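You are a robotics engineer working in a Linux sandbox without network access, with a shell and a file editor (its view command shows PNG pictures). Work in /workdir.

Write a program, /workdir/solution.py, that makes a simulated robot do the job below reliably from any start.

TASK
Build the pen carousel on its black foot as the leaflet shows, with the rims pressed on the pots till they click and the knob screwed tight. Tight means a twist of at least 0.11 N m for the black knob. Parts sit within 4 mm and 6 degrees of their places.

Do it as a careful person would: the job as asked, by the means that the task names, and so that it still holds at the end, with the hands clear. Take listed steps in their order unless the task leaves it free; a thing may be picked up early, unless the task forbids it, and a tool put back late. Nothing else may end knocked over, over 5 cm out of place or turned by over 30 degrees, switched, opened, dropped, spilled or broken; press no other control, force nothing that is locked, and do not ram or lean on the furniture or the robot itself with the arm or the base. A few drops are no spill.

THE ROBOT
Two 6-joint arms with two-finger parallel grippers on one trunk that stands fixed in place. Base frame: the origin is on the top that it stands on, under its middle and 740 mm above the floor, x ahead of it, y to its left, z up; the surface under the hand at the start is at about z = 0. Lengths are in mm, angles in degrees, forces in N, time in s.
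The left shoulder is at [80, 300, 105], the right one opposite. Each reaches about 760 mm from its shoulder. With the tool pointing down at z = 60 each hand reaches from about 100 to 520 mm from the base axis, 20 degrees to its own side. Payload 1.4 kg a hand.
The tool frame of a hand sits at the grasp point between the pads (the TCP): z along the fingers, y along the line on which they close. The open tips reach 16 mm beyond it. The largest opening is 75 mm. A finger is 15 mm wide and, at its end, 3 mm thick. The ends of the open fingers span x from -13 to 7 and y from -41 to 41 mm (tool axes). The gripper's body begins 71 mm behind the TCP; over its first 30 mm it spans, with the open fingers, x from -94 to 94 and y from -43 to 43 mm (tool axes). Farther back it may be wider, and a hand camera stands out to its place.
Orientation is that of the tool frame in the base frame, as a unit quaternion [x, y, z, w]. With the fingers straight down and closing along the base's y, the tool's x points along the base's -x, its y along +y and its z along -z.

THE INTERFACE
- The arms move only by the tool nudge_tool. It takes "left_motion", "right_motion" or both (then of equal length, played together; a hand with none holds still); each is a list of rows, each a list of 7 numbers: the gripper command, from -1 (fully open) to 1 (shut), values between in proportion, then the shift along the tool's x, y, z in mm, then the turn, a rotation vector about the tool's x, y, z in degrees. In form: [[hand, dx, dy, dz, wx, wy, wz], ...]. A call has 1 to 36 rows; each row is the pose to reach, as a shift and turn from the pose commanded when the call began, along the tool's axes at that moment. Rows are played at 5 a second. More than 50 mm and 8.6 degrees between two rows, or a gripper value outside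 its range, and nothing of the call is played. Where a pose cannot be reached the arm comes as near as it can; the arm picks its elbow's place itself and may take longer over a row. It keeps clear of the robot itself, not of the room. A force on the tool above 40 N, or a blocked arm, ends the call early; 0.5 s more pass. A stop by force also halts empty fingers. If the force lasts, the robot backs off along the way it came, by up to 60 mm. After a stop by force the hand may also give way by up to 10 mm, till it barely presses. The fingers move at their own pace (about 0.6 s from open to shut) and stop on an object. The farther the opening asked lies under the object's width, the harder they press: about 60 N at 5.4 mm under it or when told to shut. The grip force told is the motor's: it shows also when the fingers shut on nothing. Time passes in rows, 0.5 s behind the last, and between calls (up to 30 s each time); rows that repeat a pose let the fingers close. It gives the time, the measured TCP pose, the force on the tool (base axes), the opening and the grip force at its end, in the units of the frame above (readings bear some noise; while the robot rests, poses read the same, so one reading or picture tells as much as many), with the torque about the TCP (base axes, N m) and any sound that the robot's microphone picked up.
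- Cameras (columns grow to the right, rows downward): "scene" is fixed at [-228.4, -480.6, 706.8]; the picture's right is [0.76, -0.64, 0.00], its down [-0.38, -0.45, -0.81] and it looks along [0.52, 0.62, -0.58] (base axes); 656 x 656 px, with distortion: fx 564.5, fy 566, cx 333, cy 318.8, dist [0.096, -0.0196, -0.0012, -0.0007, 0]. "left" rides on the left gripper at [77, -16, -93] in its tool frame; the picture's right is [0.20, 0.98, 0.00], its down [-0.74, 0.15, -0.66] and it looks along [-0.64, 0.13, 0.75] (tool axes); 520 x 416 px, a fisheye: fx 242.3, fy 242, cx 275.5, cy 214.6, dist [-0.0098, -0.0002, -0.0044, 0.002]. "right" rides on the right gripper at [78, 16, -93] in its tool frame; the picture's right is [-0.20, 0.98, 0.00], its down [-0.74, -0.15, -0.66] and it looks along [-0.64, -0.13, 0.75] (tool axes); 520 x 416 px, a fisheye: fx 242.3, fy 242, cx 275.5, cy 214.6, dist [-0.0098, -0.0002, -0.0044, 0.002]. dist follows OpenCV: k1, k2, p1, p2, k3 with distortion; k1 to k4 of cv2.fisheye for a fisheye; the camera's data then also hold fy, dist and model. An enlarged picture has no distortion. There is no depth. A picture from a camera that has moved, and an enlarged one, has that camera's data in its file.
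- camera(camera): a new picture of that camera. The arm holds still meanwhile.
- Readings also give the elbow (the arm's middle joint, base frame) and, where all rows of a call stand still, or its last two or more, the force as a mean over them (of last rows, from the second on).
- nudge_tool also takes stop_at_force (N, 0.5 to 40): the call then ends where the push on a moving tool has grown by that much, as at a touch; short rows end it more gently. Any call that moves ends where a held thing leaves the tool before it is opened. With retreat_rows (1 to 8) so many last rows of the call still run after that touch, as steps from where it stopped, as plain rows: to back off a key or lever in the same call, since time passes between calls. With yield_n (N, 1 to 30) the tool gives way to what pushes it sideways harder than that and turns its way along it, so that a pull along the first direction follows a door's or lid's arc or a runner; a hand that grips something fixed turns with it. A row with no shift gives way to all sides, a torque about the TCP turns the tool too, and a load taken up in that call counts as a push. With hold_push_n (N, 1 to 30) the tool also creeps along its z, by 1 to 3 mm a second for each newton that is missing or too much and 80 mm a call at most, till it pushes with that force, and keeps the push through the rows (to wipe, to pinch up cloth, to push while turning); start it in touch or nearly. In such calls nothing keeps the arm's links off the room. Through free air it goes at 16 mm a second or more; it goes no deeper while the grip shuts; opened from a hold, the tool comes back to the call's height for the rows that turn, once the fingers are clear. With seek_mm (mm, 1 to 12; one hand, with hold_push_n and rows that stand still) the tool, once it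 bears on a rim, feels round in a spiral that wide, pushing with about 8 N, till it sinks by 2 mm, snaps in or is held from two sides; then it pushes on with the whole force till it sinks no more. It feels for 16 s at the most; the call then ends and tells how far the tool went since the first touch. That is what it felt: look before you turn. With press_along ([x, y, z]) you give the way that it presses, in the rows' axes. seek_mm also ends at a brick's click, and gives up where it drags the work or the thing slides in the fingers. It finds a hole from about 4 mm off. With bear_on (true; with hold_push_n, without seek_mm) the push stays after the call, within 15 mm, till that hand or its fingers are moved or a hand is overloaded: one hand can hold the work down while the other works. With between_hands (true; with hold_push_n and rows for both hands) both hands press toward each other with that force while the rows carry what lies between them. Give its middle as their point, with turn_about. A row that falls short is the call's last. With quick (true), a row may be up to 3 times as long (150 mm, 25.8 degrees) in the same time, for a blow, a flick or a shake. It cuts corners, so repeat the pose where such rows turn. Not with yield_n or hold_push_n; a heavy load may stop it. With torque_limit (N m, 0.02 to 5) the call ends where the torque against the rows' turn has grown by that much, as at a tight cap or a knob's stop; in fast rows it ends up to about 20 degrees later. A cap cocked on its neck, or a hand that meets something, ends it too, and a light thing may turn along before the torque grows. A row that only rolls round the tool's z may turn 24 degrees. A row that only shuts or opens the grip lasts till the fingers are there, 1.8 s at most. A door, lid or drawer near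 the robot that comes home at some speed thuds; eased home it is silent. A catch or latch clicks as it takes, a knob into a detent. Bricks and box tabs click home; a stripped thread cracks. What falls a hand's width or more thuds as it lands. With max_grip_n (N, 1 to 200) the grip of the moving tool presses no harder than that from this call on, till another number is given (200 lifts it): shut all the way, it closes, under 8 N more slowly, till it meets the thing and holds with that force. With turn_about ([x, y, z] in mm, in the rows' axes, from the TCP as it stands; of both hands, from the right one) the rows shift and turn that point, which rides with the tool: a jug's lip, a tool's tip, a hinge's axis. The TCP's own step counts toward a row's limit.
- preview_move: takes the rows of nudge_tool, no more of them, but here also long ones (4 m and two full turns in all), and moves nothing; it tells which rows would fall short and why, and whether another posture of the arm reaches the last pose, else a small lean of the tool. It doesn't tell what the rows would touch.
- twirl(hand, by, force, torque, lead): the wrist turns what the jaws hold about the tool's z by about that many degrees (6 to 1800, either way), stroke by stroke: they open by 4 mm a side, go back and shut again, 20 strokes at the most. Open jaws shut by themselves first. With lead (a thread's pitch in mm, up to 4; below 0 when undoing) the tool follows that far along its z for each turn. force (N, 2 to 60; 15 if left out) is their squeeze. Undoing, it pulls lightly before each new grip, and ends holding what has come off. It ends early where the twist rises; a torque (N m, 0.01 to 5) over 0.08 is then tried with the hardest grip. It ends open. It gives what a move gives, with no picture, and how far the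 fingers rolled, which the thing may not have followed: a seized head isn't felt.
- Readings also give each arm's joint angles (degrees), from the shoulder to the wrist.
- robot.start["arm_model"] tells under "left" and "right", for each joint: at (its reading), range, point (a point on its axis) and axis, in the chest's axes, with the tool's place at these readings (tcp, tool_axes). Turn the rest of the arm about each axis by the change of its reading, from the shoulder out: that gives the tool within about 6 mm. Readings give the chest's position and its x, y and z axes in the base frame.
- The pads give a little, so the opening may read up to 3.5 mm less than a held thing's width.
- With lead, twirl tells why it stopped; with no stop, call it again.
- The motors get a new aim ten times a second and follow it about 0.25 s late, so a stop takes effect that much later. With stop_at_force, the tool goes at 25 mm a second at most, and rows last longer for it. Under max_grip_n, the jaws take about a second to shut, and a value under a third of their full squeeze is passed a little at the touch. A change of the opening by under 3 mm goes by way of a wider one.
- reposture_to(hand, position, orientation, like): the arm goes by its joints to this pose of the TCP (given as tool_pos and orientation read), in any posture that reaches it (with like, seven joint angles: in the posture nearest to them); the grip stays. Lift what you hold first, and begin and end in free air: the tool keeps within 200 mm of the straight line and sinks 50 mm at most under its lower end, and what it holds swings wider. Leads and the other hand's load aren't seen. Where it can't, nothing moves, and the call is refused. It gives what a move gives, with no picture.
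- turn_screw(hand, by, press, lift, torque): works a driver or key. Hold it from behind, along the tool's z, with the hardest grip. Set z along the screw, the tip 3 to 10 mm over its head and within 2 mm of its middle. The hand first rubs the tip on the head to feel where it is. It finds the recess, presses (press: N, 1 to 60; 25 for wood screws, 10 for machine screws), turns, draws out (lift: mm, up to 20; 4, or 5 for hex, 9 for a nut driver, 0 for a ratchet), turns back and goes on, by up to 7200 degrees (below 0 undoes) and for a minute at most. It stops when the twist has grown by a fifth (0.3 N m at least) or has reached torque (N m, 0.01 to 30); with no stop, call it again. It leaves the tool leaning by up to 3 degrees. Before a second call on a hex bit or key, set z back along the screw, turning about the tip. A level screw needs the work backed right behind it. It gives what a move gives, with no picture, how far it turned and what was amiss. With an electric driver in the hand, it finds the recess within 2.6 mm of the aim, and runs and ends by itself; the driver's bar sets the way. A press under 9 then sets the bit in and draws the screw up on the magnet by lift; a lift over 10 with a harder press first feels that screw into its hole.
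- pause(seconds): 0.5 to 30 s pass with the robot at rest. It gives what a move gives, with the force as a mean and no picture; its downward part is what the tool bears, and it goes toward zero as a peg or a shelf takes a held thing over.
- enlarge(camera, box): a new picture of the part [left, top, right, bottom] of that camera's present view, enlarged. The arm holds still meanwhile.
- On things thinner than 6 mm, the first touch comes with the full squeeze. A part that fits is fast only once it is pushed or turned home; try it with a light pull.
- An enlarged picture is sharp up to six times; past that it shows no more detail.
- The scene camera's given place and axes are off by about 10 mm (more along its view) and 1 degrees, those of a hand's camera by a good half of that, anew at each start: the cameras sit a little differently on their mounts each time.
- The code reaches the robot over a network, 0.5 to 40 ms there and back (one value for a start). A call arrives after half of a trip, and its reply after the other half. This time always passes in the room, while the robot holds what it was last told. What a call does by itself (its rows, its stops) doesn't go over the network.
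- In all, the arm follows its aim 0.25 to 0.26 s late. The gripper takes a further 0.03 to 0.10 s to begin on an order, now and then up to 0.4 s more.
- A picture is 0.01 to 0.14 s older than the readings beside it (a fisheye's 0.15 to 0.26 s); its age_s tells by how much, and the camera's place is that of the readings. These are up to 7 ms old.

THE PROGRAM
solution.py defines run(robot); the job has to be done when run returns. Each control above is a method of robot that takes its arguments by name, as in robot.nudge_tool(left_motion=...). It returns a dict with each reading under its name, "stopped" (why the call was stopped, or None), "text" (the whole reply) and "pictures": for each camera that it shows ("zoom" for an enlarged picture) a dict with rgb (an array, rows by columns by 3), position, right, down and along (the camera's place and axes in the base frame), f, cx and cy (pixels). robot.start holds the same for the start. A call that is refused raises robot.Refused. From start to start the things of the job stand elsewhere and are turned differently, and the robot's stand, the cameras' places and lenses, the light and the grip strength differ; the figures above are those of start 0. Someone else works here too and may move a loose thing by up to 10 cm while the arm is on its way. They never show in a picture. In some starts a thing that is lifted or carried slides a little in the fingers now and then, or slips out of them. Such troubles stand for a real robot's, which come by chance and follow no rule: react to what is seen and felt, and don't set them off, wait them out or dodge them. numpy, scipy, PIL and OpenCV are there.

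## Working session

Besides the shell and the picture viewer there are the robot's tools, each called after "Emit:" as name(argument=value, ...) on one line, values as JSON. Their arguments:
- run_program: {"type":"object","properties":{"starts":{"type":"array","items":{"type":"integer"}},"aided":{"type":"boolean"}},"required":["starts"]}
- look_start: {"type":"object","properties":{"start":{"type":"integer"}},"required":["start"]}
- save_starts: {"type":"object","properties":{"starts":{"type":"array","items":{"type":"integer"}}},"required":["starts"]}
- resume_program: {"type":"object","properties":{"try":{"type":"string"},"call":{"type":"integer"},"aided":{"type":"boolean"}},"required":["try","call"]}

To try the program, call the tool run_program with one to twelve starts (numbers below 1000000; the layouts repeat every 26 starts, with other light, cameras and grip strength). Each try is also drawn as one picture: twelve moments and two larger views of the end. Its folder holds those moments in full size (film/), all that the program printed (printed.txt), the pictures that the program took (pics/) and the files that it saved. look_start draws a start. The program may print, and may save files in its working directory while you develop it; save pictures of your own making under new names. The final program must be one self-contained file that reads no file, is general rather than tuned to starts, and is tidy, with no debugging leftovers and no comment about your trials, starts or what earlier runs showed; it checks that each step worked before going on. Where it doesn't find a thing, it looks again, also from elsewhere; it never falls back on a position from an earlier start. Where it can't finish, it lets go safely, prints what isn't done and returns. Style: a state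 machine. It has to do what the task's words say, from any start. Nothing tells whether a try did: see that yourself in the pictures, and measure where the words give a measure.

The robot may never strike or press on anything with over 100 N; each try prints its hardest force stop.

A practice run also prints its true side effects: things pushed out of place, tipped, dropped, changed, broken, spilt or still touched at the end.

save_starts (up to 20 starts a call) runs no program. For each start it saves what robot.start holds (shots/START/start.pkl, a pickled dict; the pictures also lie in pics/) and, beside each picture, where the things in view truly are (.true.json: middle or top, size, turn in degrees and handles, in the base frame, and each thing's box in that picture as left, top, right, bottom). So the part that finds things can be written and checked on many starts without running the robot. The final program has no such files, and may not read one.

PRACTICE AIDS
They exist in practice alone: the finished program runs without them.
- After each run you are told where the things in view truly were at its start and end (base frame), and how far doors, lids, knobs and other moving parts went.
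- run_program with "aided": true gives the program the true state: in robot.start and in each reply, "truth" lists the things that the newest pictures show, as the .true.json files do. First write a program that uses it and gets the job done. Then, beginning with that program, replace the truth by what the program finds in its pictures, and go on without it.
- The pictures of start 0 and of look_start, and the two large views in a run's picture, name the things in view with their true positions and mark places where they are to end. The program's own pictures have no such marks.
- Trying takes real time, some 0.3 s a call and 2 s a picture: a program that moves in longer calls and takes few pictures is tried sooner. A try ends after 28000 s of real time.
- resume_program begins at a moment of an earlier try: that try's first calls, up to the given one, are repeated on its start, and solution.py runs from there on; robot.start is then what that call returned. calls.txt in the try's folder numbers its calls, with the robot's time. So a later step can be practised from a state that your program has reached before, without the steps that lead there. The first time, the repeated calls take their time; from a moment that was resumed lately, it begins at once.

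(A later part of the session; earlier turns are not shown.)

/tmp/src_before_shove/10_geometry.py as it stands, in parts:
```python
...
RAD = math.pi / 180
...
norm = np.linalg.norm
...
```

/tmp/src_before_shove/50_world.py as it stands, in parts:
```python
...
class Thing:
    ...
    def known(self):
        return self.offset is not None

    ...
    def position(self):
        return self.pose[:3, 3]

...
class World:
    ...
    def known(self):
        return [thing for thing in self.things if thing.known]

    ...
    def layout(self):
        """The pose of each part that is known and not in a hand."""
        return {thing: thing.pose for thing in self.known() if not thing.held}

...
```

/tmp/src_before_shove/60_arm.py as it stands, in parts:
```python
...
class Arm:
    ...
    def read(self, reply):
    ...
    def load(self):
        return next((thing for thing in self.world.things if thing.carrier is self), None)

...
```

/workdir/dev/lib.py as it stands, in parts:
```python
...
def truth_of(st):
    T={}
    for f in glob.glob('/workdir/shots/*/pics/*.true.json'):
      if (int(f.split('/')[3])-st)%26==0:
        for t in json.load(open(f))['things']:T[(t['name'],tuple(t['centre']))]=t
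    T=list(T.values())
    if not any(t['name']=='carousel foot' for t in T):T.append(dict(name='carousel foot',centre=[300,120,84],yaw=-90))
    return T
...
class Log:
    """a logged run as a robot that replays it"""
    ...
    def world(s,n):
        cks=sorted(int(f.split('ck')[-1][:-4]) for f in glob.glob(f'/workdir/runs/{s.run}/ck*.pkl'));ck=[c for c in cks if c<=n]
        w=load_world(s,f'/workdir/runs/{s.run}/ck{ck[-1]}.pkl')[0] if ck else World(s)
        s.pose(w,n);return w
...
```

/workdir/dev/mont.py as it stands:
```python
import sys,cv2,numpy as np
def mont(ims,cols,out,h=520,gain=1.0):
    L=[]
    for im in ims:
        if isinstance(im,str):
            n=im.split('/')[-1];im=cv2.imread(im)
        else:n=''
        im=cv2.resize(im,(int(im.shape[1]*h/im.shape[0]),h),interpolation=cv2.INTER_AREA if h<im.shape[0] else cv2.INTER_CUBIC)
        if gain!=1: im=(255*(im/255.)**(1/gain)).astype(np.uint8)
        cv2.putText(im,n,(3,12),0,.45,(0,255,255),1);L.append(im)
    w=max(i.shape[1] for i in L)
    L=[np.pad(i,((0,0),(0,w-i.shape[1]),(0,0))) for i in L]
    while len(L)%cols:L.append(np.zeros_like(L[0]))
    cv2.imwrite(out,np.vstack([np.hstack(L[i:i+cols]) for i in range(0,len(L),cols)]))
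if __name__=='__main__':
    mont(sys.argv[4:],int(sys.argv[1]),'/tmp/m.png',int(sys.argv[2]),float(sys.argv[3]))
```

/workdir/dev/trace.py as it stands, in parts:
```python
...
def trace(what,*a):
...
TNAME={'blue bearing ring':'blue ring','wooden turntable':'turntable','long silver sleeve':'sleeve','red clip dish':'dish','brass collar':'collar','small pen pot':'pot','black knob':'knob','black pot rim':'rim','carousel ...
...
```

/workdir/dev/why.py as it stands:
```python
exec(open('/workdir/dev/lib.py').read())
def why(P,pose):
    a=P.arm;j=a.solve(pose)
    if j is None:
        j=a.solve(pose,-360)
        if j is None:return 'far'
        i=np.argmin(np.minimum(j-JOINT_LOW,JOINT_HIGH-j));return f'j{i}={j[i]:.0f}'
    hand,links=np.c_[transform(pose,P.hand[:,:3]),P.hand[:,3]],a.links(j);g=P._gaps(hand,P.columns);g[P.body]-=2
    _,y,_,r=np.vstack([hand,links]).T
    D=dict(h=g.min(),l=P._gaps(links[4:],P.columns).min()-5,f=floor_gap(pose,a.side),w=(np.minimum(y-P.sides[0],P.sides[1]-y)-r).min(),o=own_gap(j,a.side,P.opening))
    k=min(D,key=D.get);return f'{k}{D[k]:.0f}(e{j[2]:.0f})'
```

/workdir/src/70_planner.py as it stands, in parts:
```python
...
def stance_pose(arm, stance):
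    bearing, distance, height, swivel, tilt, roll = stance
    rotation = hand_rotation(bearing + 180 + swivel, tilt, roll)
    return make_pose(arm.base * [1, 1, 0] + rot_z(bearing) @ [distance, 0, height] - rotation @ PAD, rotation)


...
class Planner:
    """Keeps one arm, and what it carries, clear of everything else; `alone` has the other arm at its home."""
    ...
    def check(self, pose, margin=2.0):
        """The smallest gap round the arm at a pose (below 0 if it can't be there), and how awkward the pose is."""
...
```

```bash
cd /workdir; cat src/50_world.py
```

```text
# ---------------------------------------------------------------------------------------------
# What is where
# ---------------------------------------------------------------------------------------------

class Thing:
    """A part. Its pose is kept relative to what carries it: a hand, another part or (None) the table."""

    def __init__(self, kind, belief):
        self.kind, self.belief, self.slot = kind, belief, belief.slot()
        self.last_seen = None
        self.forget()

    @property
    def known(self):
        return self.offset is not None

    @property
    def seen_twice(self):
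        """Whether it has been seen from two sides, which a drawing of it would not pass."""
        return any(side @ self.seen_from[0] < math.cos(15 * RAD) for side in self.seen_from)

    @property
    def confirmed(self):
        return self.seen_closely and self.seen_twice

    @property
    def held(self):
        return isinstance(self.carrier, Arm)

    def put(self, offset, sigma, carrier=None):
        self.offset, self.carrier = offset, carrier
        self.belief.reset(self.slot, sigma)

    def lay(self, place, rotation, distance, settle=0.0):
        """Puts it at rest on the table, within about a distance of a place."""
        pose = self.kind.at_rest(place, rotation)
        settle = max(settle, 2.0 if lies(pose) else 0.15)
        self.put(pose, 0)
        self.belief.cov[self.slot, self.slot] = self.kind.doubt(pose, [distance, distance, settle, settle, settle, 5])

    def lose(self):
        self.last_seen = make_pose(self.middle, self.pose[:3, :3])
        self.forget()

    def forget(self):
        self.carrier = self.offset = None
        self.built_in = self.seen_closely = False
        self.seen_from, self.way_up_evidence = [], 0.0

    def loosen(self, sigma):
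        self.belief.loosen(self.slot, sigma)

    def may_have_moved(self, distance):
        """Allows for a nudge on the table; a part that has fallen may also have settled."""
        settle = distance * (self.last_seen is not None)
        sigma = [distance, distance, settle / 2, settle, settle, distance]
        self.belief.cov[self.slot, self.slot] += self.kind.doubt(self.pose, sigma)

    def may_have_slid(self, amount=1.0):
        """Allows for sliding between the pads, and for turning about the line that joins them."""
        self.offset = self.offset @ twist_pose(self.belief.mean[self.slot])
        self.belief.mean[self.slot] = 0
        self.belief.loosen(self.slot, amount * np.array([2, 0.2, 2, 0.6, 4, 0.6]), shifted(self.offset, -PAD))
        self.loosen([0, 0, 0, 0, 0, 3 * amount * (self.kind is TURNTABLE)])

    def frame(self):
        own = Frame(self.offset) @ self.belief.frame(self.slot)
        return self.carrier.frame() @ own if self.carrier else own

    @property
    def pose(self):
        own = self.offset @ twist_pose(self.belief.mean[self.slot])
        return self.carrier.pose @ own if self.carrier else own

    @property
    def position(self):
        return self.pose[:3, 3]

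    @property
    def middle(self):
        return transform(self.pose, self.kind.middle)

    def corners(self):
        span = (-self.kind.radius, self.kind.radius)
        return transform(self.pose, box_corners(span, span, (0, self.kind.height)) * [0.8, 0.8, 1])


class Camera:
    """A camera, fixed in the room or riding on an arm."""

    def __init__(self, robot, name, belief, arm=None):
        picture = robot.start["pictures"].get(name) or robot.camera(camera=name)["pictures"][name]
        self.robot, self.name, self.belief, self.arm = robot, name, belief, arm
        self.lens, self.cast = Lens(picture), colour_cast(picture)
        self.mount = inverse(arm.read_pose()) @ picture_pose(picture) if arm else picture_pose(picture)
        self.slot = belief.slot([4.5, 4.5, 8, 0.4, 0.4, 0.4] if arm else [8, 8, 15, 0.7, 0.7, 0.7])

    def on_mount(self):
        return Frame(self.mount) @ self.belief.frame(self.slot)

    def frame(self):
        return self.arm.frame() @ self.on_mount() if self.arm else self.on_mount()

    def wide(self):
        return View(self.robot.camera(camera=self.name)["pictures"][self.name], self)

    def enlarged(self, middle, size):
        size = int(np.clip(size, self.lens.size.max() / 6, self.lens.size.min()))
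        left, top = (int(v) for v in np.clip(middle - size / 2, 0, self.lens.size - size))
        reply = self.robot.enlarge(camera=self.name, box=[left, top, left + size, top + size])
        return View(reply["pictures"]["zoom"], self)

    def close_up(self, points, margin=8):
        """An enlarged picture that shows these points, and at least 90 mm of the scene."""
        points = transform(inverse(self.frame().pose), points)
        pixels = np.clip(self.lens.project(points), 0, self.lens.size)
        least = 90 * self.lens.focal[0] / norm(points.mean(0))
        return self.enlarged((pixels.min(0) + pixels.max(0)) / 2, max(np.ptp(pixels, axis=0).max() + 2 * margin, least))


class World:
    """The arms, cameras and parts, and how pictures correct what is believed of them."""

    GOOD_FIT, CLEAR_FIT = 0.5, 0.7

    def __init__(self, robot):
        self.belief = Belief()
        self.heard = ""
        self.failed_grasps = []
        self.arms = []
        self.arms += [Arm(robot, name, self) for name in ("left", "right")]
        self.scene = Camera(robot, "scene", self.belief)
        self.cameras = [self.scene] + [arm.camera for arm in self.arms]
        kinds = [FOOT, RING, TURNTABLE, POT, POT, POT, RIM, RIM, RIM, SLEEVE, DISH, COLLAR, KNOB]
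        self.things = [Thing(kind, self.belief) for kind in kinds]
        self.foot, self.turntable = self.all(FOOT)[0], self.all(TURNTABLE)[0]
        self.posts, self.ground, self.fence = [], None, None
        self.sides = np.array([-425.0, 425.0])
        self.draw_fence()

    def other(self, arm):
        return self.arms[arm is self.arms[0]]

    def draw_fence(self):
        """Notes where there is sure to be no wall: over the ground that the robot and the parts take up."""
        def ring(columns):
            return [(x + radius * math.cos(angle), y + radius * math.sin(angle))
                    for x, y, radius, _ in columns for angle in np.arange(8) * math.pi / 4]

        for thing in self.known():
            if thing.confirmed and not self.foot.built_in:
                self.sides = np.sort([*self.sides, thing.position[1] - 95, thing.position[1] + 95])[[0, -1]]
            if thing.confirmed and not thing.carrier:
                self.posts += ring(thing.kind.columns(thing.pose))
        stands = ring((x, arm.base[1], 60, 0) for arm in self.arms for x in (60, 260))
        self.ground = ConvexHull(self.posts or stands).equations
        self.fence = ConvexHull(self.posts + stands).equations
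        for arm in self.arms:
            arm.choose_home()

    def all(self, kind):
        return [thing for thing in self.things if thing.kind is kind]

    def known(self):
        return [thing for thing in self.things if thing.known]

    def standing(self):
        """The loose parts that stand upright."""
        return [thing for thing in self.known() if not thing.built_in and not thing.held and lean(thing.pose) < 45]

    def layout(self):
        """The pose of each part that is known and not in a hand."""
        return {thing: thing.pose for thing in self.known() if not thing.held}

    def screen(self, camera, but=None):
        """A function that tells which points the arms and the known parts hide from a camera."""
        eye = camera.frame().pose[:3, 3]
        parts = [(kind, inverse(thing.pose), transform(thing.pose, UP * kind.height / 2))
                 for thing in self.known() if thing is not but
                 for kind in [thing.kind] + [POST_BLUR] * (thing is self.foot)]
        hands = [(inverse(arm.pose), arm.opening, 0.7 if arm is camera.arm else 2.0) for arm in self.arms]
        balls = np.vstack([arm.shadow_balls(with_camera=arm is not camera.arm) for arm in self.arms] + [MAST_BALLS])

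        def passes_within(points, centres, radii):
            ray = points - eye
            share = np.clip((centres - eye) @ ray.T / (ray ** 2).sum(1), 0, 1)
            return norm(eye + share[..., None] * ray - centres[:, None], axis=2) < radii[:, None]

        def hidden(points):
            result = passes_within(points, balls[:, :3], balls[:, 3]).any(0)
            for back, opening, margin in hands:
                result |= gripper_hides(transform(back, points), transform(back, eye), opening, margin)
            for kind, back, middle in parts:
                if passes_within(points, middle[None], np.hypot([kind.radius], kind.height / 2)).any():
                    result |= kind.hides(transform(back, points), transform(back, eye))
            return result

        return hidden

    def match(self, view, kind, pose, spread, hidden, least=0.3, guesses=2, promise=0.0, tinged=False, trust=0.0):
        """Looks for a part near a pose, given in the camera's axes.

        A `tinged` one mirrors another's colour, and `trust` makes up for colour that is lost in glare.
        Gives the share of its outline that would show there, and the best fit or None.
        """
        camera = view.camera.frame().pose
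        pixel = norm(transform(pose, UP * kind.height / 2)) / view.lens.focal[0]

        def showing(at, points):
            chosen = view.lens.shows(transform(at, points))
            if chosen.any():
                chosen[chosen] = ~hidden(transform(camera @ at, points[chosen]))
            return chosen

        def whole_outline(at):
            return kind.outline(inverse(at)[:3, 3], max(2.5 * pixel, kind.radius / 16))

        def outline_at(at):
            outline = whole_outline(at)
            return outline.only(showing(at, outline.points))

        def skin_at(at):
            skin = kind.facing(inverse(at)[:3, 3])
            return skin[showing(at, skin)]

        if kind.radius < 4 * pixel or not view.lens.shows(transform(pose, [0 * UP, kind.height * UP]), -200).any():
            return 0.0, None
        outline = whole_outline(pose)
        chosen = showing(pose, outline.points)
        seen = float(chosen.mean())
        if seen < least or chosen.sum() < 14:
            return 0.0, None
        skin = skin_at(pose)
        colour = kind.colour if len(skin) > 5 and not tinged else None
        found, step = view.guesses(pose, spread, outline.only(chosen), skin, colour, guesses)
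        starts = [(twist, 1.6 * step) for twist, score in found if score > max(promise, 0.7 * found[0][1])]
        if not promise and not (step < 2 and any(not twist.any() for twist, _ in starts)):
            starts.append((np.zeros(6), min(1.6 * step, 3 + 0.7 / pixel)))
        matches = list(filter(None, (view.fit(pose, spread, outline_at, *start) for start in starts)))
        for match in matches:
            at = pose @ twist_pose(match.twist)
            pixels = view.lens.project(transform(at, skin_at(at)))
            if len(pixels) > 5:
                match.colour = float(sample(view.colour_map(kind.colour), pixels[None]).mean()) + trust
        return seen, max(matches, key=lambda match: match.merit, default=None)

    def track(self, view, thing):
        """Measures a known part in a picture: True if it is there, False if not, None if it doesn't show."""
        camera = view.camera.frame()
        frame = camera.inverse() @ thing.frame()
        spread = 1.5 * self.belief.spread(frame) + np.diag([0.3, 0.3, 0.3, 0.2, 0.2, 0.0]) ** 2
        tinged = thing.kind is COLLAR and any(dish.built_in and norm(dish.position - thing.position) < 40
                                              for dish in self.all(DISH))
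        seen, match = self.match(view, thing.kind, frame.pose, spread, self.screen(view.camera, thing),
                                 tinged=tinged, trust=0.6 * (tinged or thing.seen_twice))
        found = match is not None and match.quality > self.GOOD_FIT and match.surprise < 25
        if match and match.quality > self.CLEAR_FIT and not found and not thing.carrier:
            thing.may_have_moved(3)
            found = True
        trace("track", self, view, thing, frame, seen, match, found)
        if found:
            self.belief.update(frame, match.information, match.pull)
            thing.seen_from.append(unit(camera.pose[:3, 3] - thing.position))
            thing.seen_closely |= view.lens.dist is None
            return True
        return False if seen > 0.55 else None

    def track_all(self, view, but=None):
        """Measures every known part, those first that cannot be mistaken for another."""
        order = [TURNTABLE, DISH, RING, FOOT, COLLAR, POT, RIM, KNOB, SLEEVE]
        things = sorted(self.known(), key=lambda thing: order.index(thing.kind))
        return {thing: self.track(view, thing) for thing in things if thing is not but}

    def exposure(self, camera, thing):
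        """The share of a part's outline that a camera can see."""
        eye = camera.frame().pose
        points = transform(thing.pose, thing.kind.outline(transform(inverse(thing.pose), eye[:3, 3]), 5).points)
        return float(np.mean(camera.lens.shows(transform(inverse(eye), points)) & ~self.screen(camera, thing)(points)))

    def close_ups(self, thing):
        """Close-ups of a part by each camera that can see it, the best placed first."""
        for exposure, _, camera in sorted(((self.exposure(c, thing), c.name, c) for c in self.cameras), reverse=True):
            if exposure > 0.3:
                yield camera.close_up(thing.corners(), 15)

    def close_looks(self, thing):
        for view in self.close_ups(thing):
            found = self.track(view, thing)
            if found is False and not thing.carrier:
                thing.may_have_moved(4)
                found = self.track(view, thing)
            yield found

    def turned_over(self, thing):
        """Whether a part that was lost once turns out to be the other way up; if so, that is noted."""
        kind, lead = thing.kind, thing.way_up_evidence / 2
        if thing.last_seen is None or kind in (*TUBES, FOOT, TURNTABLE):
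            return False
        over = make_pose(2 * kind.middle, rot_x(180))
        for view in self.close_ups(thing):
            pose, hidden = inverse(view.camera.frame().pose) @ thing.pose, self.screen(view.camera, thing)
            for sign, turn in ((1, np.eye(4)), (-1, over)):
                _, match = self.match(view, kind, pose @ turn, kind.doubt(thing.pose @ turn, [3, 3, 2, 2, 2, 2]), hidden)
                lead += sign * (match.support + 0.015 * (thing.pose @ turn)[2, 2] if match else 0)
                trace("flip", kind.name, view.camera.name, sign, round(lean(thing.pose @ turn)), match and int(100 * match.support))
        thing.way_up_evidence = abs(lead)
        if lead < 0:
            thing.lay(thing.middle, (thing.pose @ over)[:3, :3], 3)
        return lead < 0

    def inspect(self, thing):
        """Takes close-ups of a part until one shows it. Answers like track."""
        answer = None
        for result in self.close_looks(thing):
            if result:
                return True
            answer = answer if result is None else False
        return answer

    def find_fingers(self, arm):
        """Measures where the camera sits on the hand by the outline of the open fingers."""
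        outline = finger_outline(arm.opening)
        view = arm.camera.close_up(transform(arm.pose, outline.points), margin=20)
        frame = arm.camera.on_mount().inverse()

        def outline_at(at):
            return outline.only(view.lens.shows(transform(at, outline.points)))

        for width in (1, 2, 4):
            spread = width * self.belief.spread(frame) + 0.01 * np.eye(6)
            starts, step = view.guesses(frame.pose, spread, outline, count=6)
            matches = [view.fit(frame.pose, spread, outline_at, twist, 1.6 * step) for twist, _ in starts]
            match = max(filter(None, matches), key=lambda match: match.support, default=None)
            trace("fingers", arm, match)
            if match and match.support > 0.8:
                self.belief.update(frame, match.information, match.pull)
                return True
        return False

    def candidates(self, view, thing, spots):
        """Where a picture may show a missing part near these spots: (quality, pose in the camera's axes)."""
        camera, kind, fallen = view.camera.frame().pose, thing.kind, thing.last_seen is not None
        back, hidden = inverse(camera), self.screen(view.camera)
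        middles = transform(back, spots + kind.middle)
        pixels, scales = view.lens.project(middles), view.lens.focal[0] / norm(middles, axis=1)
        telltale = view.colour_map("black" if kind is SLEEVE else kind.colour)
        least = 25 * (not fallen) if kind is SLEEVE else 0.45 * kind.radius ** 2
        found = []
        for index in np.flatnonzero(view.lens.shows(middles, -20)):
            reach = (SPOT_STEP * 0.7 + kind.radius) * scales[index]
            (left, top), (right, bottom) = np.maximum([pixels[index] - reach, pixels[index] + reach], 0).astype(int)
            if telltale[top:bottom, left:right].sum() < least * scales[index] ** 2:
                continue
            for rotation in kind.attitudes(thing.last_seen):
                pose = kind.at_rest(spots[index], rotation)
                spread = kind.doubt(pose, [SPOT_STEP / 4.6, SPOT_STEP / 4.6, 0.5, 0.5, 0.5, 10])
                _, match = self.match(view, kind, back @ pose, spread, lambda points: np.zeros(len(points), bool), promise=0.2)
                if match is None or match.quality < 0.25:
                    continue
                pose = pose @ twist_pose(match.twist)
                ray = transform(inverse(pose), camera[:3, 3]) * 0.02
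                spread = kind.doubt(pose, [1.5, 1.5, 0.5, 1 + 5 * fallen, 1 + 5 * fallen, 3])
                spread[:3, :3] += np.outer(ray, ray)
                seen, match = self.match(view, kind, back @ pose, spread, hidden, least=0.4, guesses=1)
                if match and match.quality * (0.75 + 0.25 * seen) > self.GOOD_FIT:
                    found.append((match.quality * (0.75 + 0.25 * seen), back @ pose @ twist_pose(match.twist)))
        return found

    def adopt(self, thing, view, pose):
        """Takes a candidate, with its pose in the camera's axes, for a missing part. Tells whether it holds up."""
        camera, kind, fallen = view.camera.frame(), thing.kind, thing.last_seen is not None
        eye, middle = camera.pose[:3, 3], transform(camera.pose @ pose, kind.middle)
        rotation = (camera.pose @ pose)[:3, :3]
        height = transform(kind.at_rest(middle, rotation), kind.middle)[2]
        place = eye + (middle - eye) * (eye[2] - height) / max(eye[2] - middle[2], 1)
        for settle in (0, 7) if fallen else (0,):
            thing.lay(place, rotation, 20, settle)
            frame = camera.inverse() @ thing.frame() @ Frame(make_pose(kind.middle))
            ray = np.r_[unit(inverse(frame.pose)[:3, 3]), 0, 0, 0]
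            self.belief.update(frame, (np.diag([1, 1, 1, 0, 0, 0]) - np.outer(ray, ray)) / 2, np.zeros(6))
            if self.track(view, thing):
                return True
        return False


SPOT_STEP = 50.0
MAST_BALLS = np.array([(0, 0, z, 24) for z in range(60, 900, 25)] + [(0, 0, 25, 50)], float)
```

View /workdir/runs/047_start134/film.png

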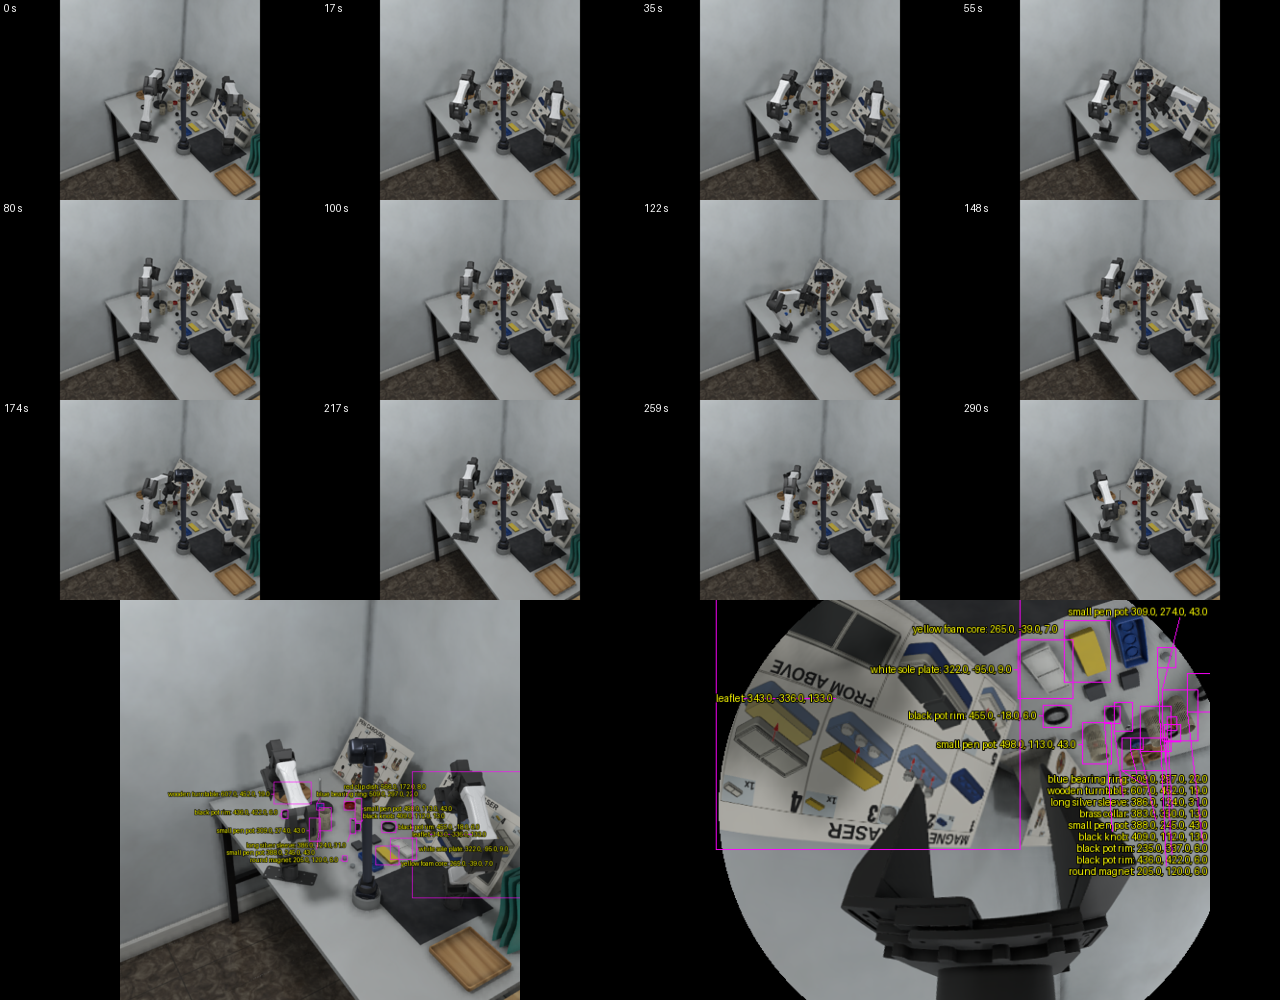

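```bash
cd /workdir; grep -v "^      \[" runs/047_start134/trace.txt | grep -v " settle" | grep -v reply | cut -c1-200 | sed -n 55,190p; cat dev/trace.py
```

```text
  #84 t=141 travel left [  1.01 455.67 194.26  -1.01  28.96  -0.51] [26, 6]
#86 t=150 STATE LINE_UP
#95 t=155 STATE INSERT
  #96 t=159 down 0 134.0 [-0.6  -0.01 -2.41] [0.2 0.  0.3]
  #98 t=159 off [0.66 0.14 2.84] 0.2943746133731289
  #99 t=163 down 0 73 [-0.7   0.1   2.17] [ 1.7  0.  -0.3]
#99 t=163 STATE RELEASE
#101 t=168 STATE CHECK
#102 t=168 STATE PLAN
  #102 t=168 forecast turntable 8.9 False
  #102 t=168 forecast pot 0.0 True
  #102 t=168 PLAN pot [459.9  205.21] -> [316.58 284.96   0.  ] left 30 165 180 0 None 0.0 0.2
#102 t=168 STATE APPROACH
  #102 t=168 travel left [-13.28 411.43 125.    -1.72  30.    -0.  ] [6, 15]
  #106 t=174 travel left [-13.21 411.23 108.04  -1.79  30.    -0.  ] [2]
#108 t=177 STATE GRIP
  #110 t=180 pad [ 0.16 -0.63 75.79]
#112 t=184 STATE CARRY
  #113 t=184 travel left [ -3.43 256.99  89.87   3.43  30.21   0.09] [10, 18, 11]
#116 t=195 STATE LINE_UP
#118 t=195 STATE INSERT
  #119 t=198 down 0 1.0 [-0.95 -1.31  0.35] [0.1 0.1 0.1]
#119 t=198 STATE RELEASE
#121 t=202 STATE CHECK
#122 t=202 STATE PLAN
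  #122 t=202 forecast turntable 9.1 False
  #122 t=202 forecast rim 2.1 False
  #122 t=202 forecast dish 1.4 False
  #122 t=202 forecast knob inf False
  #122 t=202 PLAN turntable [641.38 485.62] -> [516.47 310.93  27.93] left 48 240 240 24 None 9.1 11.7
#122 t=202 STATE APPROACH
  #122 t=202 travel left [ 17.71 580.4  125.    42.29  48.    -0.  ] [22, 27, 13]
  #131 t=225 travel left [ 17.12 602.14  60.11  42.88  48.    -0.  ] [7]
#134 t=230 STATE GRIP
  #138 t=236 pad [ 1.04 -0.4  28.72]
#140 t=240 STATE CARRY
  #141 t=240 travel left [  1.42 455.42 212.15  58.58  48.23   0.58] None
Setback: the left arm has no free way
#141 t=240 STATE RECOVER
#141 t=240 STATE CARRY
  #142 t=240 travel left [  1.21 454.62 212.83  58.79  48.74   0.45] None
Setback: the left arm has no free way
#142 t=240 STATE RECOVER
#142 t=240 STATE CARRY
  #143 t=240 travel left [  1.17 454.52 212.99  58.83  48.66   0.43] None
Setback: the left arm has no free way
#143 t=240 STATE RECOVER
#143 t=240 STATE CARRY
  #144 t=240 travel left [ 17.64 607.67  44.98  42.36  48.66   0.39] None
Setback: the left arm has no free way
#144 t=240 STATE RECOVER
#145 t=245 STATE CARRY
Setback: the turntable has slipped out of the fingers
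#146 t=245 STATE RECOVER
#149 t=250 STATE PLAN
  #152 t=250 found turntable [625.91 472.88   3.13] 1 60
  #153 t=250 forecast turntable 1.2 False
  #153 t=250 forecast rim 1.3 False
  #153 t=250 forecast dish 1.4 False
  #153 t=250 forecast knob inf False
  #153 t=250 PLAN turntable [626.58 474.32] -> [515.28 310.92  27.89] left 40 180 180 36 None 1.2 2.8
#153 t=250 STATE APPROACH
  #153 t=250 travel left [ 17.1 562.8 125.  -17.1  40.   -0. ] [6, 13]
  #158 t=263 travel left [ 17.09 592.42  60.12 -17.09  40.    -0.  ] [8]
#160 t=265 STATE GRIP
  #162 t=268 pad [-0.37  0.28 28.23]
#164 t=272 STATE CARRY
  #165 t=272 travel left [  1.38 452.66 211.25  -1.38  40.71  -0.45] None
Setback: the left arm has no free way
#165 t=272 STATE RECOVER
#165 t=272 STATE CARRY
  #166 t=272 travel left [  1.37 452.21 211.42  -1.37  40.66  -0.38] None
Setback: the left arm has no free way
#166 t=272 STATE RECOVER
#166 t=272 STATE CARRY
  #167 t=272 travel left [  1.37 452.18 211.39  -1.37  40.67  -0.34] None
Setback: the left arm has no free way
#167 t=272 STATE RECOVER
#167 t=272 STATE CARRY
  #168 t=272 travel left [ 17.14 588.77  43.68 -17.14  40.71  -0.46] None
Setback: the left arm has no free way
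#168 t=272 STATE RECOVER
#169 t=277 STATE CARRY
  #170 t=277 travel left [ 17.13 588.85  43.57 -17.13  40.74  -0.41] None
Setback: the left arm has no free way
#170 t=277 STATE RECOVER
#171 t=279 STATE CARRY
  #172 t=279 travel left [ 17.14 588.82  43.66 -17.14  40.77  -0.45] None
Setback: the left arm has no free way
#172 t=279 STATE RECOVER
#175 t=284 STATE PLAN
#175 t=284 STATE FINISH
  #175 t=284 travel left [ 36.37 175.   245.     0.    35.    -0.  ] [33, 15]
Not done: the turntable isn't fitted.
Not done: the pot isn't fitted.
Not done: the pot isn't fitted.
Not done: the pot isn't fitted.
Not done: the rim isn't fitted.
Not done: the rim isn't fitted.
Not done: the rim isn't fitted.
Not done: the sleeve isn't fitted.
Not done: the dish isn't fitted.
Not done: the collar isn't fitted.
Not done: the knob isn't fitted.
real 659 cpu 104 calls 179 t 290.1
import pickle,time,os,sys
np.set_printoptions(precision=2,suppress=True,linewidth=220)
TR=dict(n=0,pics={},recs=[],truth={},quiet=False,t=0)
def trace(what,*a):
    if what=='track':
        w,view,thing,frame,seen,m,found=a
        if seen>0:
            print(f"      [{getattr(view,'n',0)}] {view.camera.name}{'' if view.lens.dist is not None else '+'} {thing.kind.name} seen {seen:.2f}",'none' if m is None else f"sup {m.support:.2f} col {m.colour:.2f} sur {m.surprise:.1f} tw {np.round(m.twist,1)}",'' if found else 'MISS')
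            try:
                hid=w.screen(view.camera,thing);cp=view.camera.frame().pose;out=[]
                for P in([frame.pose]+([frame.pose@twist_pose(m.twist)] if m else [])):
                    o=thing.kind.outline(inverse(P)[:3,3],max(4*norm(P[:3,3])/view.lens.focal[0],.5));o=o.only(~hid(transform(cp@P,o.points))&view.lens.shows(transform(P,o.points)));out.append(view.lens.project(transform(P,o.points)).astype(np.float32))
                TR['recs'].append(dict(n=getattr(view,'n',0),cam=view.camera.name,kind=thing.kind.name,px=out,found=found,pose=P,prior=frame.pose,spread=w.belief.spread(frame),campose=cp,cast=view.camera.cast,outline=(o.points.astype(np.float32),o.tangents.astype(np.float32),o.outward.astype(np.float32),o.curve),held=isinstance(thing.carrier,Arm),sup=m and m.support))
            except Exception as e:print('trace err',e)
    elif what=='fingers':print('   fingers',a[0].name,a[1] and (round(a[1].support,2),a[1].twist))
    elif what=='reply':
        arm,r=a;TR['t']=r.get('t',0)
        ex=[l for l in r['text'].split('\n') if not l.startswith(('left_','right_','chest','t:')) and 'joints allow' not in l]
        if ex or r['stopped']:print('   !! call',TR['n'],r['stopped'],ex)
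    elif what=='truth':vs_truth(*a)
    elif what=='STATE':
        print(f"#{TR['n']} t={TR['t']:.0f} STATE",a[0]);b=a[1]
        if a[0] in('PLAN','TIGHTEN','PRESS','RECOVER'):
            w=b.world;ti=lambda t:t and w.things.index(t);g=b.grasp
            save_world(w,dict(state=a[0],b={k:v for k,v in vars(b).items() if isinstance(v,(int,float,bool,np.ndarray,np.bool_))},steps=[(ti(x.thing),x.done) for x in b.steps],wit=[(t.seen_closely,t.seen_from) for t in w.things],last=[t.last_seen for t in w.things],
              grasp=g and g.arm and {**vars(g),'thing':ti(g.thing),'arm':w.arms.index(g.arm),'step':([i for i,x in enumerate(b.steps) if x is g.step] or [g.step.seat])[0]}))
    elif what=='settle':print('     settle',a[0],a[1],a[2])
    else:print(f"  #{TR['n']} t={TR['t']:.0f}",what,*a)
class Spy:
    def __init__(s,r):
        s.r=r;s.start=r.start;s.Refused=r.Refused;s.log=[('start',{},s.slim(r.start))];s.note(r.start)
    def slim(s,r):return {**r,'pictures':{k:{a:b for a,b in v.items() if a!='rgb'} for k,v in r.get('pictures',{}).items()}}
    def note(s,r):
        if r.get('truth') and r.get('pictures'):TR['truth']=r['truth']
    def __getattr__(s,k):
        f=getattr(s.r,k)
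        def g(**kw):
            TR['n']+=1
            try:r=f(**kw)
            except s.Refused as e:print('   !! refused',k,e);s.log.append((k,kw,str(e)));raise
            for v in r.get('pictures',{}).values():TR['pics'][TR['n']]=cv2.imencode('.jpg',v['rgb'][...,::-1],[cv2.IMWRITE_JPEG_QUALITY,97,cv2.IMWRITE_JPEG_SAMPLING_FACTOR,cv2.IMWRITE_JPEG_SAMPLING_FACTOR_444])[1]
            s.log.append((k,kw,s.slim(r)));s.note(r);return r
        return g
_vi=View.__init__
def _vi2(self,*a):_vi(self,*a);self.n=TR['n']
View.__init__=_vi2
TNAME={'blue bearing ring':'blue ring','wooden turntable':'turntable','long silver sleeve':'sleeve','red clip dish':'dish','brass collar':'collar','small pen pot':'pot','black knob':'knob','black pot rim':'rim','carousel foot':'foot'}
def vs_truth(w,things=None):
    for t in things or w.known():
        c=transform(t.pose,UP*t.kind.height/2);T=[x for x in TR['truth'] if TNAME.get(x['name'])==t.kind.name]
        if T:
            x=min(T,key=lambda x:norm(x['centre']-c));print('      truth',t.kind.name,*map(int,x['centre']),'tilt',x['tilt'],'yaw',int(x['yaw']),'z',*map(int,x['foot_top_z']),'err',*np.round(c-x['centre'],1),'lean',round(lean(t.pose),1),{k:v for k,v in x.items() if k not in('name','centre','size','yaw','tilt','foot_top_z','box')} or '')
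def save_world(w,extra=None):
    idx=lambda c:None if c is None else ('a',w.arms.index(c)) if c in w.arms else ('t',w.things.index(c))
    cams=[w.scene]+[a.camera for a in w.arms]
    pickle.dump(dict(mean=w.belief.mean,cov=w.belief.cov,posts=w.posts,sides=w.sides,extra=extra,
        arms=[{k:v for k,v in vars(a).items() if isinstance(v,(np.ndarray,float,int,bool))} for a in w.arms],
        cams=[(c.mount,c.cast) for c in cams],things=[(t.offset,idx(t.carrier),t.built_in) for t in w.things]),open(f"ck{TR['n']}.pkl",'wb'))
def load_world(robot,path,w=None):
    D=pickle.load(open(path,'rb'));TR['n']=int(path.split('ck')[-1][:-4]);w=w or World(robot);w.belief.mean,w.belief.cov,w.posts=D['mean'],D['cov'],D['posts'];w.sides=D.get('sides',np.array([-425.,520]))
    for a,d in zip(w.arms,D['arms']):vars(a).update(d)
    for c,d in zip([w.scene]+[a.camera for a in w.arms],D['cams']):c.mount,c.cast=d
    for t,(o,c,b) in zip(w.things,D['things']):t.offset,t.built_in=o,b;t.carrier=c and (w.arms if c[0]=='a' else w.things)[c[1]]
    w.draw_fence();return w,D['extra']
def resume(robot,path):
    n0=TR['n'];b=Builder(robot);n0=TR['n']-n0;w,e=load_world(robot,'/workdir/runs/'+path,b.world);TR['n']+=n0
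    for x,(t,d) in zip(b.steps,e['steps']):x.thing,x.done=(None if t is None else w.things[t]),d
    for t,wi,l in zip(w.things,e['wit'],e['last']):t.seen_closely,t.seen_from=wi if isinstance(wi,tuple) else (t.known,[UP,-UP]);t.last_seen=make_pose(l) if l is not None and l.ndim==1 else l
    g=e['grasp'];b.surveyed=True;vars(b).update(e.get('b',{}))
    if g:
        th=w.things[g['thing']];b.grasp=g=Grasp(**{**g,'thing':th,'arm':w.arms[g['arm']],'step':b.steps[g['step']] if isinstance(g['step'],int) else Step(th.kind,None,g['step'],0)});b.arm,b.thing,b.step=g.arm,g.thing,g.step
    return b,State[e['state']]
if 'run' in globals():
    _run=run
    def run(robot):
        spy=Spy(robot);t0=time.time();real=sys.stdout;sys.stdout=open('trace.txt','w',buffering=1)
        try:_run(spy)
        except Exception:
            import traceback;traceback.print_exc(file=sys.stdout)
        finally:
            pickle.dump(dict(log=spy.log,recs=TR['recs'],pics=TR['pics']),open('log.pkl','wb'));print('real',round(time.time()-t0),'cpu',round(time.process_time()),'calls',TR['n'],'t',TR['t'])
            sys.stdout.close();sys.stdout=real;print(''.join(open('trace.txt').readlines()[-1:])[-400:])
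```

```bash
cd /workdir; cat > /tmp/a.py <<'E'
exec(open('/workdir/dev/why.py').read())
L=Log('047_start134')
for n in (141,165,168,170):
    w=L.world(n);a=w.arms[0];print(n,w.sides,a.joints,a.load and a.load.position,[ (t.kind.name,t.position[:2].round()) for t in w.known()])
    P=Planner(w,a,max(a.opening,a.asked_opening),w.layout(),load=a.load)
    print(' start',why(P,a.pose),P.check(a.pose,-90))
    g=stance_pose(a,np.array([  1.38,452.66,211.25,-1.38,40.71,-0.45]));print(' goal',why(P,g))
    print(w.turntable.seen_from[:3])
D=pickle.load(open('runs/047_start134/ck45.pkl','rb'))
for t,wi in zip(w.things,D['extra']['wit']):
    print(t.kind.name,wi[0],len(wi[1]),[round(math.degrees(math.acos(min(1,s@wi[1][0])))) for s in wi[1]])
E
python3 /tmp/a.py
```

```text
141 [-425.    528.59] [ -8.13  53.1   51.19  41.89 125.41  44.7 ] [628.77 474.2   14.35] [('foot', array([515., 311.])), ('blue ring', array([516., 311.])), ('turntable', array([629., 474.])), ('pot', array([396., 257.])), ('pot', array([317., 286.])), ('pot', array([506., 125.])), ('rim', array([467.,  -6.])), ('rim', array([440., 435.])), ('rim', array([240., 347.])), ('sleeve', array([396., 136.])), ('dish', array([575., 187.])), ('collar', array([388., 362.])), ('knob', array([29., 33.]))]
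 start w-32(e51) (np.float64(-31.54686504511913), 6.269140513102843)
 goal h8(e78)
[]
165 [-425.    528.59] [-18.38  46.15  59.49  36.76  78.7   -8.7 ] [623.55 472.7   24.72] [('foot', array([515., 311.])), ('blue ring', array([515., 311.])), ('turntable', array([624., 473.])), ('pot', array([395., 258.])), ('pot', array([318., 286.])), ('pot', array([507., 126.])), ('rim', array([467.,  -6.])), ('rim', array([440., 435.])), ('rim', array([240., 347.])), ('sleeve', array([396., 136.])), ('dish', array([575., 187.])), ('collar', array([388., 362.])), ('knob', array([29., 33.]))]
 start w-29(e60) (np.float64(-28.668990000346508), 0.0)
 goal h10(e78)
[]
168 [-425.    528.59] [-18.38  46.15  59.49  36.76  78.7   -8.7 ] [624.21 472.84  24.4 ] [('foot', array([515., 311.])), ('blue ring', array([515., 311.])), ('turntable', array([624., 473.])), ('pot', array([395., 258.])), ('pot', array([318., 286.])), ('pot', array([507., 126.])), ('rim', array([467.,  -6.])), ('rim', array([440., 435.])), ('rim', array([240., 347.])), ('sleeve', array([396., 136.])), ('dish', array([575., 187.])), ('collar', array([388., 362.])), ('knob', array([29., 33.]))]
 start w-29(e60) (np.float64(-28.81444608375976), 0.0)
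 goal h10(e78)
[]
170 [-425.    528.59] [-18.45  46.18  58.56  38.87  78.71  -8.7 ] [619.03 471.88  25.94] [('foot', array([515., 311.])), ('blue ring', array([515., 311.])), ('turntable', array([619., 472.])), ('pot', array([395., 258.])), ('pot', array([318., 286.])), ('pot', array([507., 126.])), ('rim', array([467.,  -6.])), ('rim', array([440., 435.])), ('rim', array([240., 347.])), ('sleeve', array([396., 136.])), ('dish', array([575., 187.])), ('collar', array([388., 362.])), ('knob', array([29., 33.]))]
 start w-28(e59) (np.float64(-27.888647862782687), 0.0)
 goal h10(e78)
[]
foot True 6 [0, 6, 2, 8, 34, 8]
blue ring True 5 [0, 12, 2, 44, 2]
turntable True 4 [0, 7, 1, 1]
pot True 6 [0, 17, 12, 16, 39, 0]
pot True 7 [0, 20, 13, 19, 33, 37, 0]
pot True 6 [0, 7, 1, 51, 58, 57]
rim True 7 [0, 37, 32, 36, 18, 26, 0]
rim True 5 [0, 10, 1, 38, 1]
rim True 6 [0, 14, 2, 51, 47, 2]
sleeve True 4 [0, 8, 1, 1]
dish True 3 [0, 22, 0]
collar True 6 [0, 9, 13, 9, 0, 9]
knob False 1 [0]
```

```bash
cd /workdir; cat > /tmp/b.py <<'E'
exec(open('/workdir/dev/lib.py').read())
names=['foot','ring','turntable','pot','pot','pot','rim','rim','rim','sleeve','dish','collar','knob']
import os
for run in sorted(glob.glob('runs/04[0-7]_start*')):
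    cks=sorted(int(f.split('ck')[-1][:-4]) for f in glob.glob(run+'/ck*.pkl'))
    if len(cks)<3 or not os.path.exists(run+'/trace.txt') or 'STATE SURVEY' not in open(run+'/trace.txt').read():continue
    st=int(run.split('start')[1]);T=truth_of(st);out=[]
    for ck in cks[:2]:
        D=pickle.load(open(f'{run}/ck{ck}.pkl','rb'));o=[]
        for n,(off,c,b),wi in zip(names,D['things'],D['extra']['wit']):
            if off is None:o.append('?'+n);continue
            if c:continue
            tw=any(s@wi[1][0]<math.cos(15*RAD) for s in wi[1])
            d=min([norm(np.array(t['centre'][:2])-off[:2,3]) for t in T if TNAME.get(t['name'],'').endswith(n)] or [0])
            if not(tw and wi[0]) or (d>60 and ck==cks[0]):o.append(f"{n}{'' if wi[0] else '-far'}{'' if tw else '-once'}{' GHOST' if d>60 else ''}")
        out.append(o)
    print(run[5:],st%26,*out)
E
python3 /tmp/b.py
```

```text
040_start21 21 ['?ring', 'sleeve GHOST'] ['?rim']
040_start26 0 ['pot-far', 'rim-once'] ['?rim']
040_start27 1 ['rim-far'] ['?rim', 'rim-far']
040_start29 3 ['foot GHOST', 'turntable GHOST', 'rim-far', 'dish GHOST', 'collar GHOST'] []
040_start30 4 ['sleeve-once', 'collar-once'] ['?rim']
040_start32 6 ['rim-far', 'collar-far', 'knob-far'] ['?rim']
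040_start36 10 [] ['?rim']
040_start41 15 ['pot-once', 'rim-far-once', '?collar', '?knob'] ['collar-once', 'knob-once']
044_start104 0 ['pot-far', 'collar-once', 'knob-far'] []
044_start105 1 ['rim-far', 'rim-far'] ['rim-far']
044_start106 2 ['?ring', 'rim-far', 'rim-far'] []
044_start107 3 ['?sleeve', 'knob-far-once'] ['knob-far']
044_start108 4 [] []
044_start109 5 ['ring-far', 'turntable GHOST', 'pot GHOST', 'pot-far-once', 'pot-once', 'collar-far'] ['pot-far-once', 'pot-once', 'collar-far']
044_start110 6 ['ring-far-once', 'pot-far', 'collar-far'] ['pot-far', 'collar-far']
044_start111 7 ['ring-far'] []
044_start112 8 ['pot-far'] ['pot-far']
044_start113 9 ['foot GHOST', 'rim-far-once', 'dish-far-once'] ['rim-once', 'dish-far-once']
045_start114 10 ['?sleeve'] []
045_start115 11 ['?sleeve', 'collar-far-once'] ['collar-far-once']
045_start116 12 ['sleeve-once'] []
045_start117 13 ['?pot', 'collar-far-once'] ['pot-once', 'collar-far']
045_start118 14 ['rim-far'] ['rim-far']
045_start119 15 ['rim-once', 'collar-once'] ['rim-once']
045_start120 16 [] []
045_start121 17 ['pot-far', 'sleeve-far', 'collar-far-once'] []
045_start122 18 ['?pot'] []
045_start123 19 ['knob-once'] ['knob-once']
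047_start124 20 [] []
047_start125 21 ['?ring', 'pot-once', 'dish GHOST'] []
047_start126 22 [] ['?pot']
047_start127 23 ['foot GHOST', '?sleeve'] []
047_start128 24 ['?sleeve'] []
047_start129 25 ['?sleeve', '?dish'] ['dish-once']
047_start130 0 ['pot-far', 'rim-far-once'] ['rim-once']
047_start131 1 ['rim-far'] []
047_start132 2 ['?pot'] []
047_start133 3 [] []
047_start134 4 ['turntable-once', 'sleeve-once', 'collar-once', 'knob-far-once GHOST'] ['turntable-once', 'collar-once', 'knob-far-once GHOST']
047_start135 5 ['?ring', 'pot-far', 'pot-far-once', 'collar-far'] ['ring-once']
```

```bash
cd /workdir; grep -n "Setback" runs/047_start133/trace.txt; awk '/meets something/{print NR}' runs/047_start133/trace.txt | head -1 | xargs -I{} sh -c 'sed -n "$(( {} - 45 )),$(( {} + 75 ))p" runs/047_start133/trace.txt' | grep -v "^      \[" | cut -c1-170; cat dev/ed.py; cat dev/x13.py
```

```text
583:Setback: the rim is no longer where it was
740:Setback: the rim meets something on its way down
766:Setback: the rim meets something on its way down
937:Setback: the sleeve has slipped out of the fingers
  #248 t=381 travel left [-32.37 252.25 144.44 -42.63  19.74  -0.32] [7, 34, 4]
#251 t=392 STATE LINE_UP
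     settle 0 [-1.22  0.62 -6.54] 0.3
     settle 1 [-0.39  0.66 -0.67] 0.3
     settle 2 [ 0.97  0.21 -0.56] 0.6
     settle 3 [-0.5  -0.56 -0.42] 0.6
  #259 t=399 settled [-0.31 -0.36 -0.41]
#263 t=399 STATE INSERT
  #264 t=402 down 0 2.0 [-3.27  4.09 -3.62] [ 0.4 -0.2  1.5]
Setback: the rim meets something on its way down
#264 t=402 STATE RECOVER
#265 t=404 STATE CARRY
  #266 t=404 travel left [-32.39 252.22 144.47 -42.61  19.6   -0.24] [1]
#267 t=406 STATE LINE_UP
#271 t=406 STATE INSERT
  #272 t=410 down 0 2.0 [-4.31  2.03 -3.04] [-0.3  0.4  0.7]
Setback: the rim meets something on its way down
#272 t=410 STATE RECOVER
#273 t=412 STATE CARRY
  #274 t=412 travel left [-32.41 252.74 144.37 -42.59  17.94  -0.35] [1]
#275 t=414 STATE LINE_UP
     settle 0 [-0.71 -0.71 -6.76] 0.4
     settle 1 [-1.01  0.01  0.98] 0.3
     settle 2 [-0.37  0.08  1.16] 0.3
  #281 t=418 settled [-0.37  0.08  1.16]
#285 t=418 STATE INSERT
  #286 t=421 down 0 2.0 [-2.    1.93 -4.46] [-0.8 -0.5  1.9]
  #287 t=423 down 1 2.0 [-2.06  1.4  -4.06] [ 0.3 -0.1  2.6]
  #289 t=430 down 2 2.0 [ 0.19  0.5  -0.49] [ 0.  -0.1 -0.4]
def edit(name,*pairs):
    import glob
    p=glob.glob(f'/workdir/src/*{name}*.py')[0];s=open(p).read()
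    for old,new in zip(pairs[::2],pairs[1::2]):
        if isinstance(old,tuple):
            i=s.index(old[0]);j=s.index(old[1],i+1) if old[1] else len(s);s=s[:i]+new+s[j:]
        else:
            assert s.count(old)==1,(s.count(old),old);s=s.replace(old,new)
    open(p,'w').write(s)

class Short(Builder):
    def turn(s):
        s.arm.set_opening(45);s.arm.rise(60);return State.END
def run(robot):
    Short(robot).run()
```

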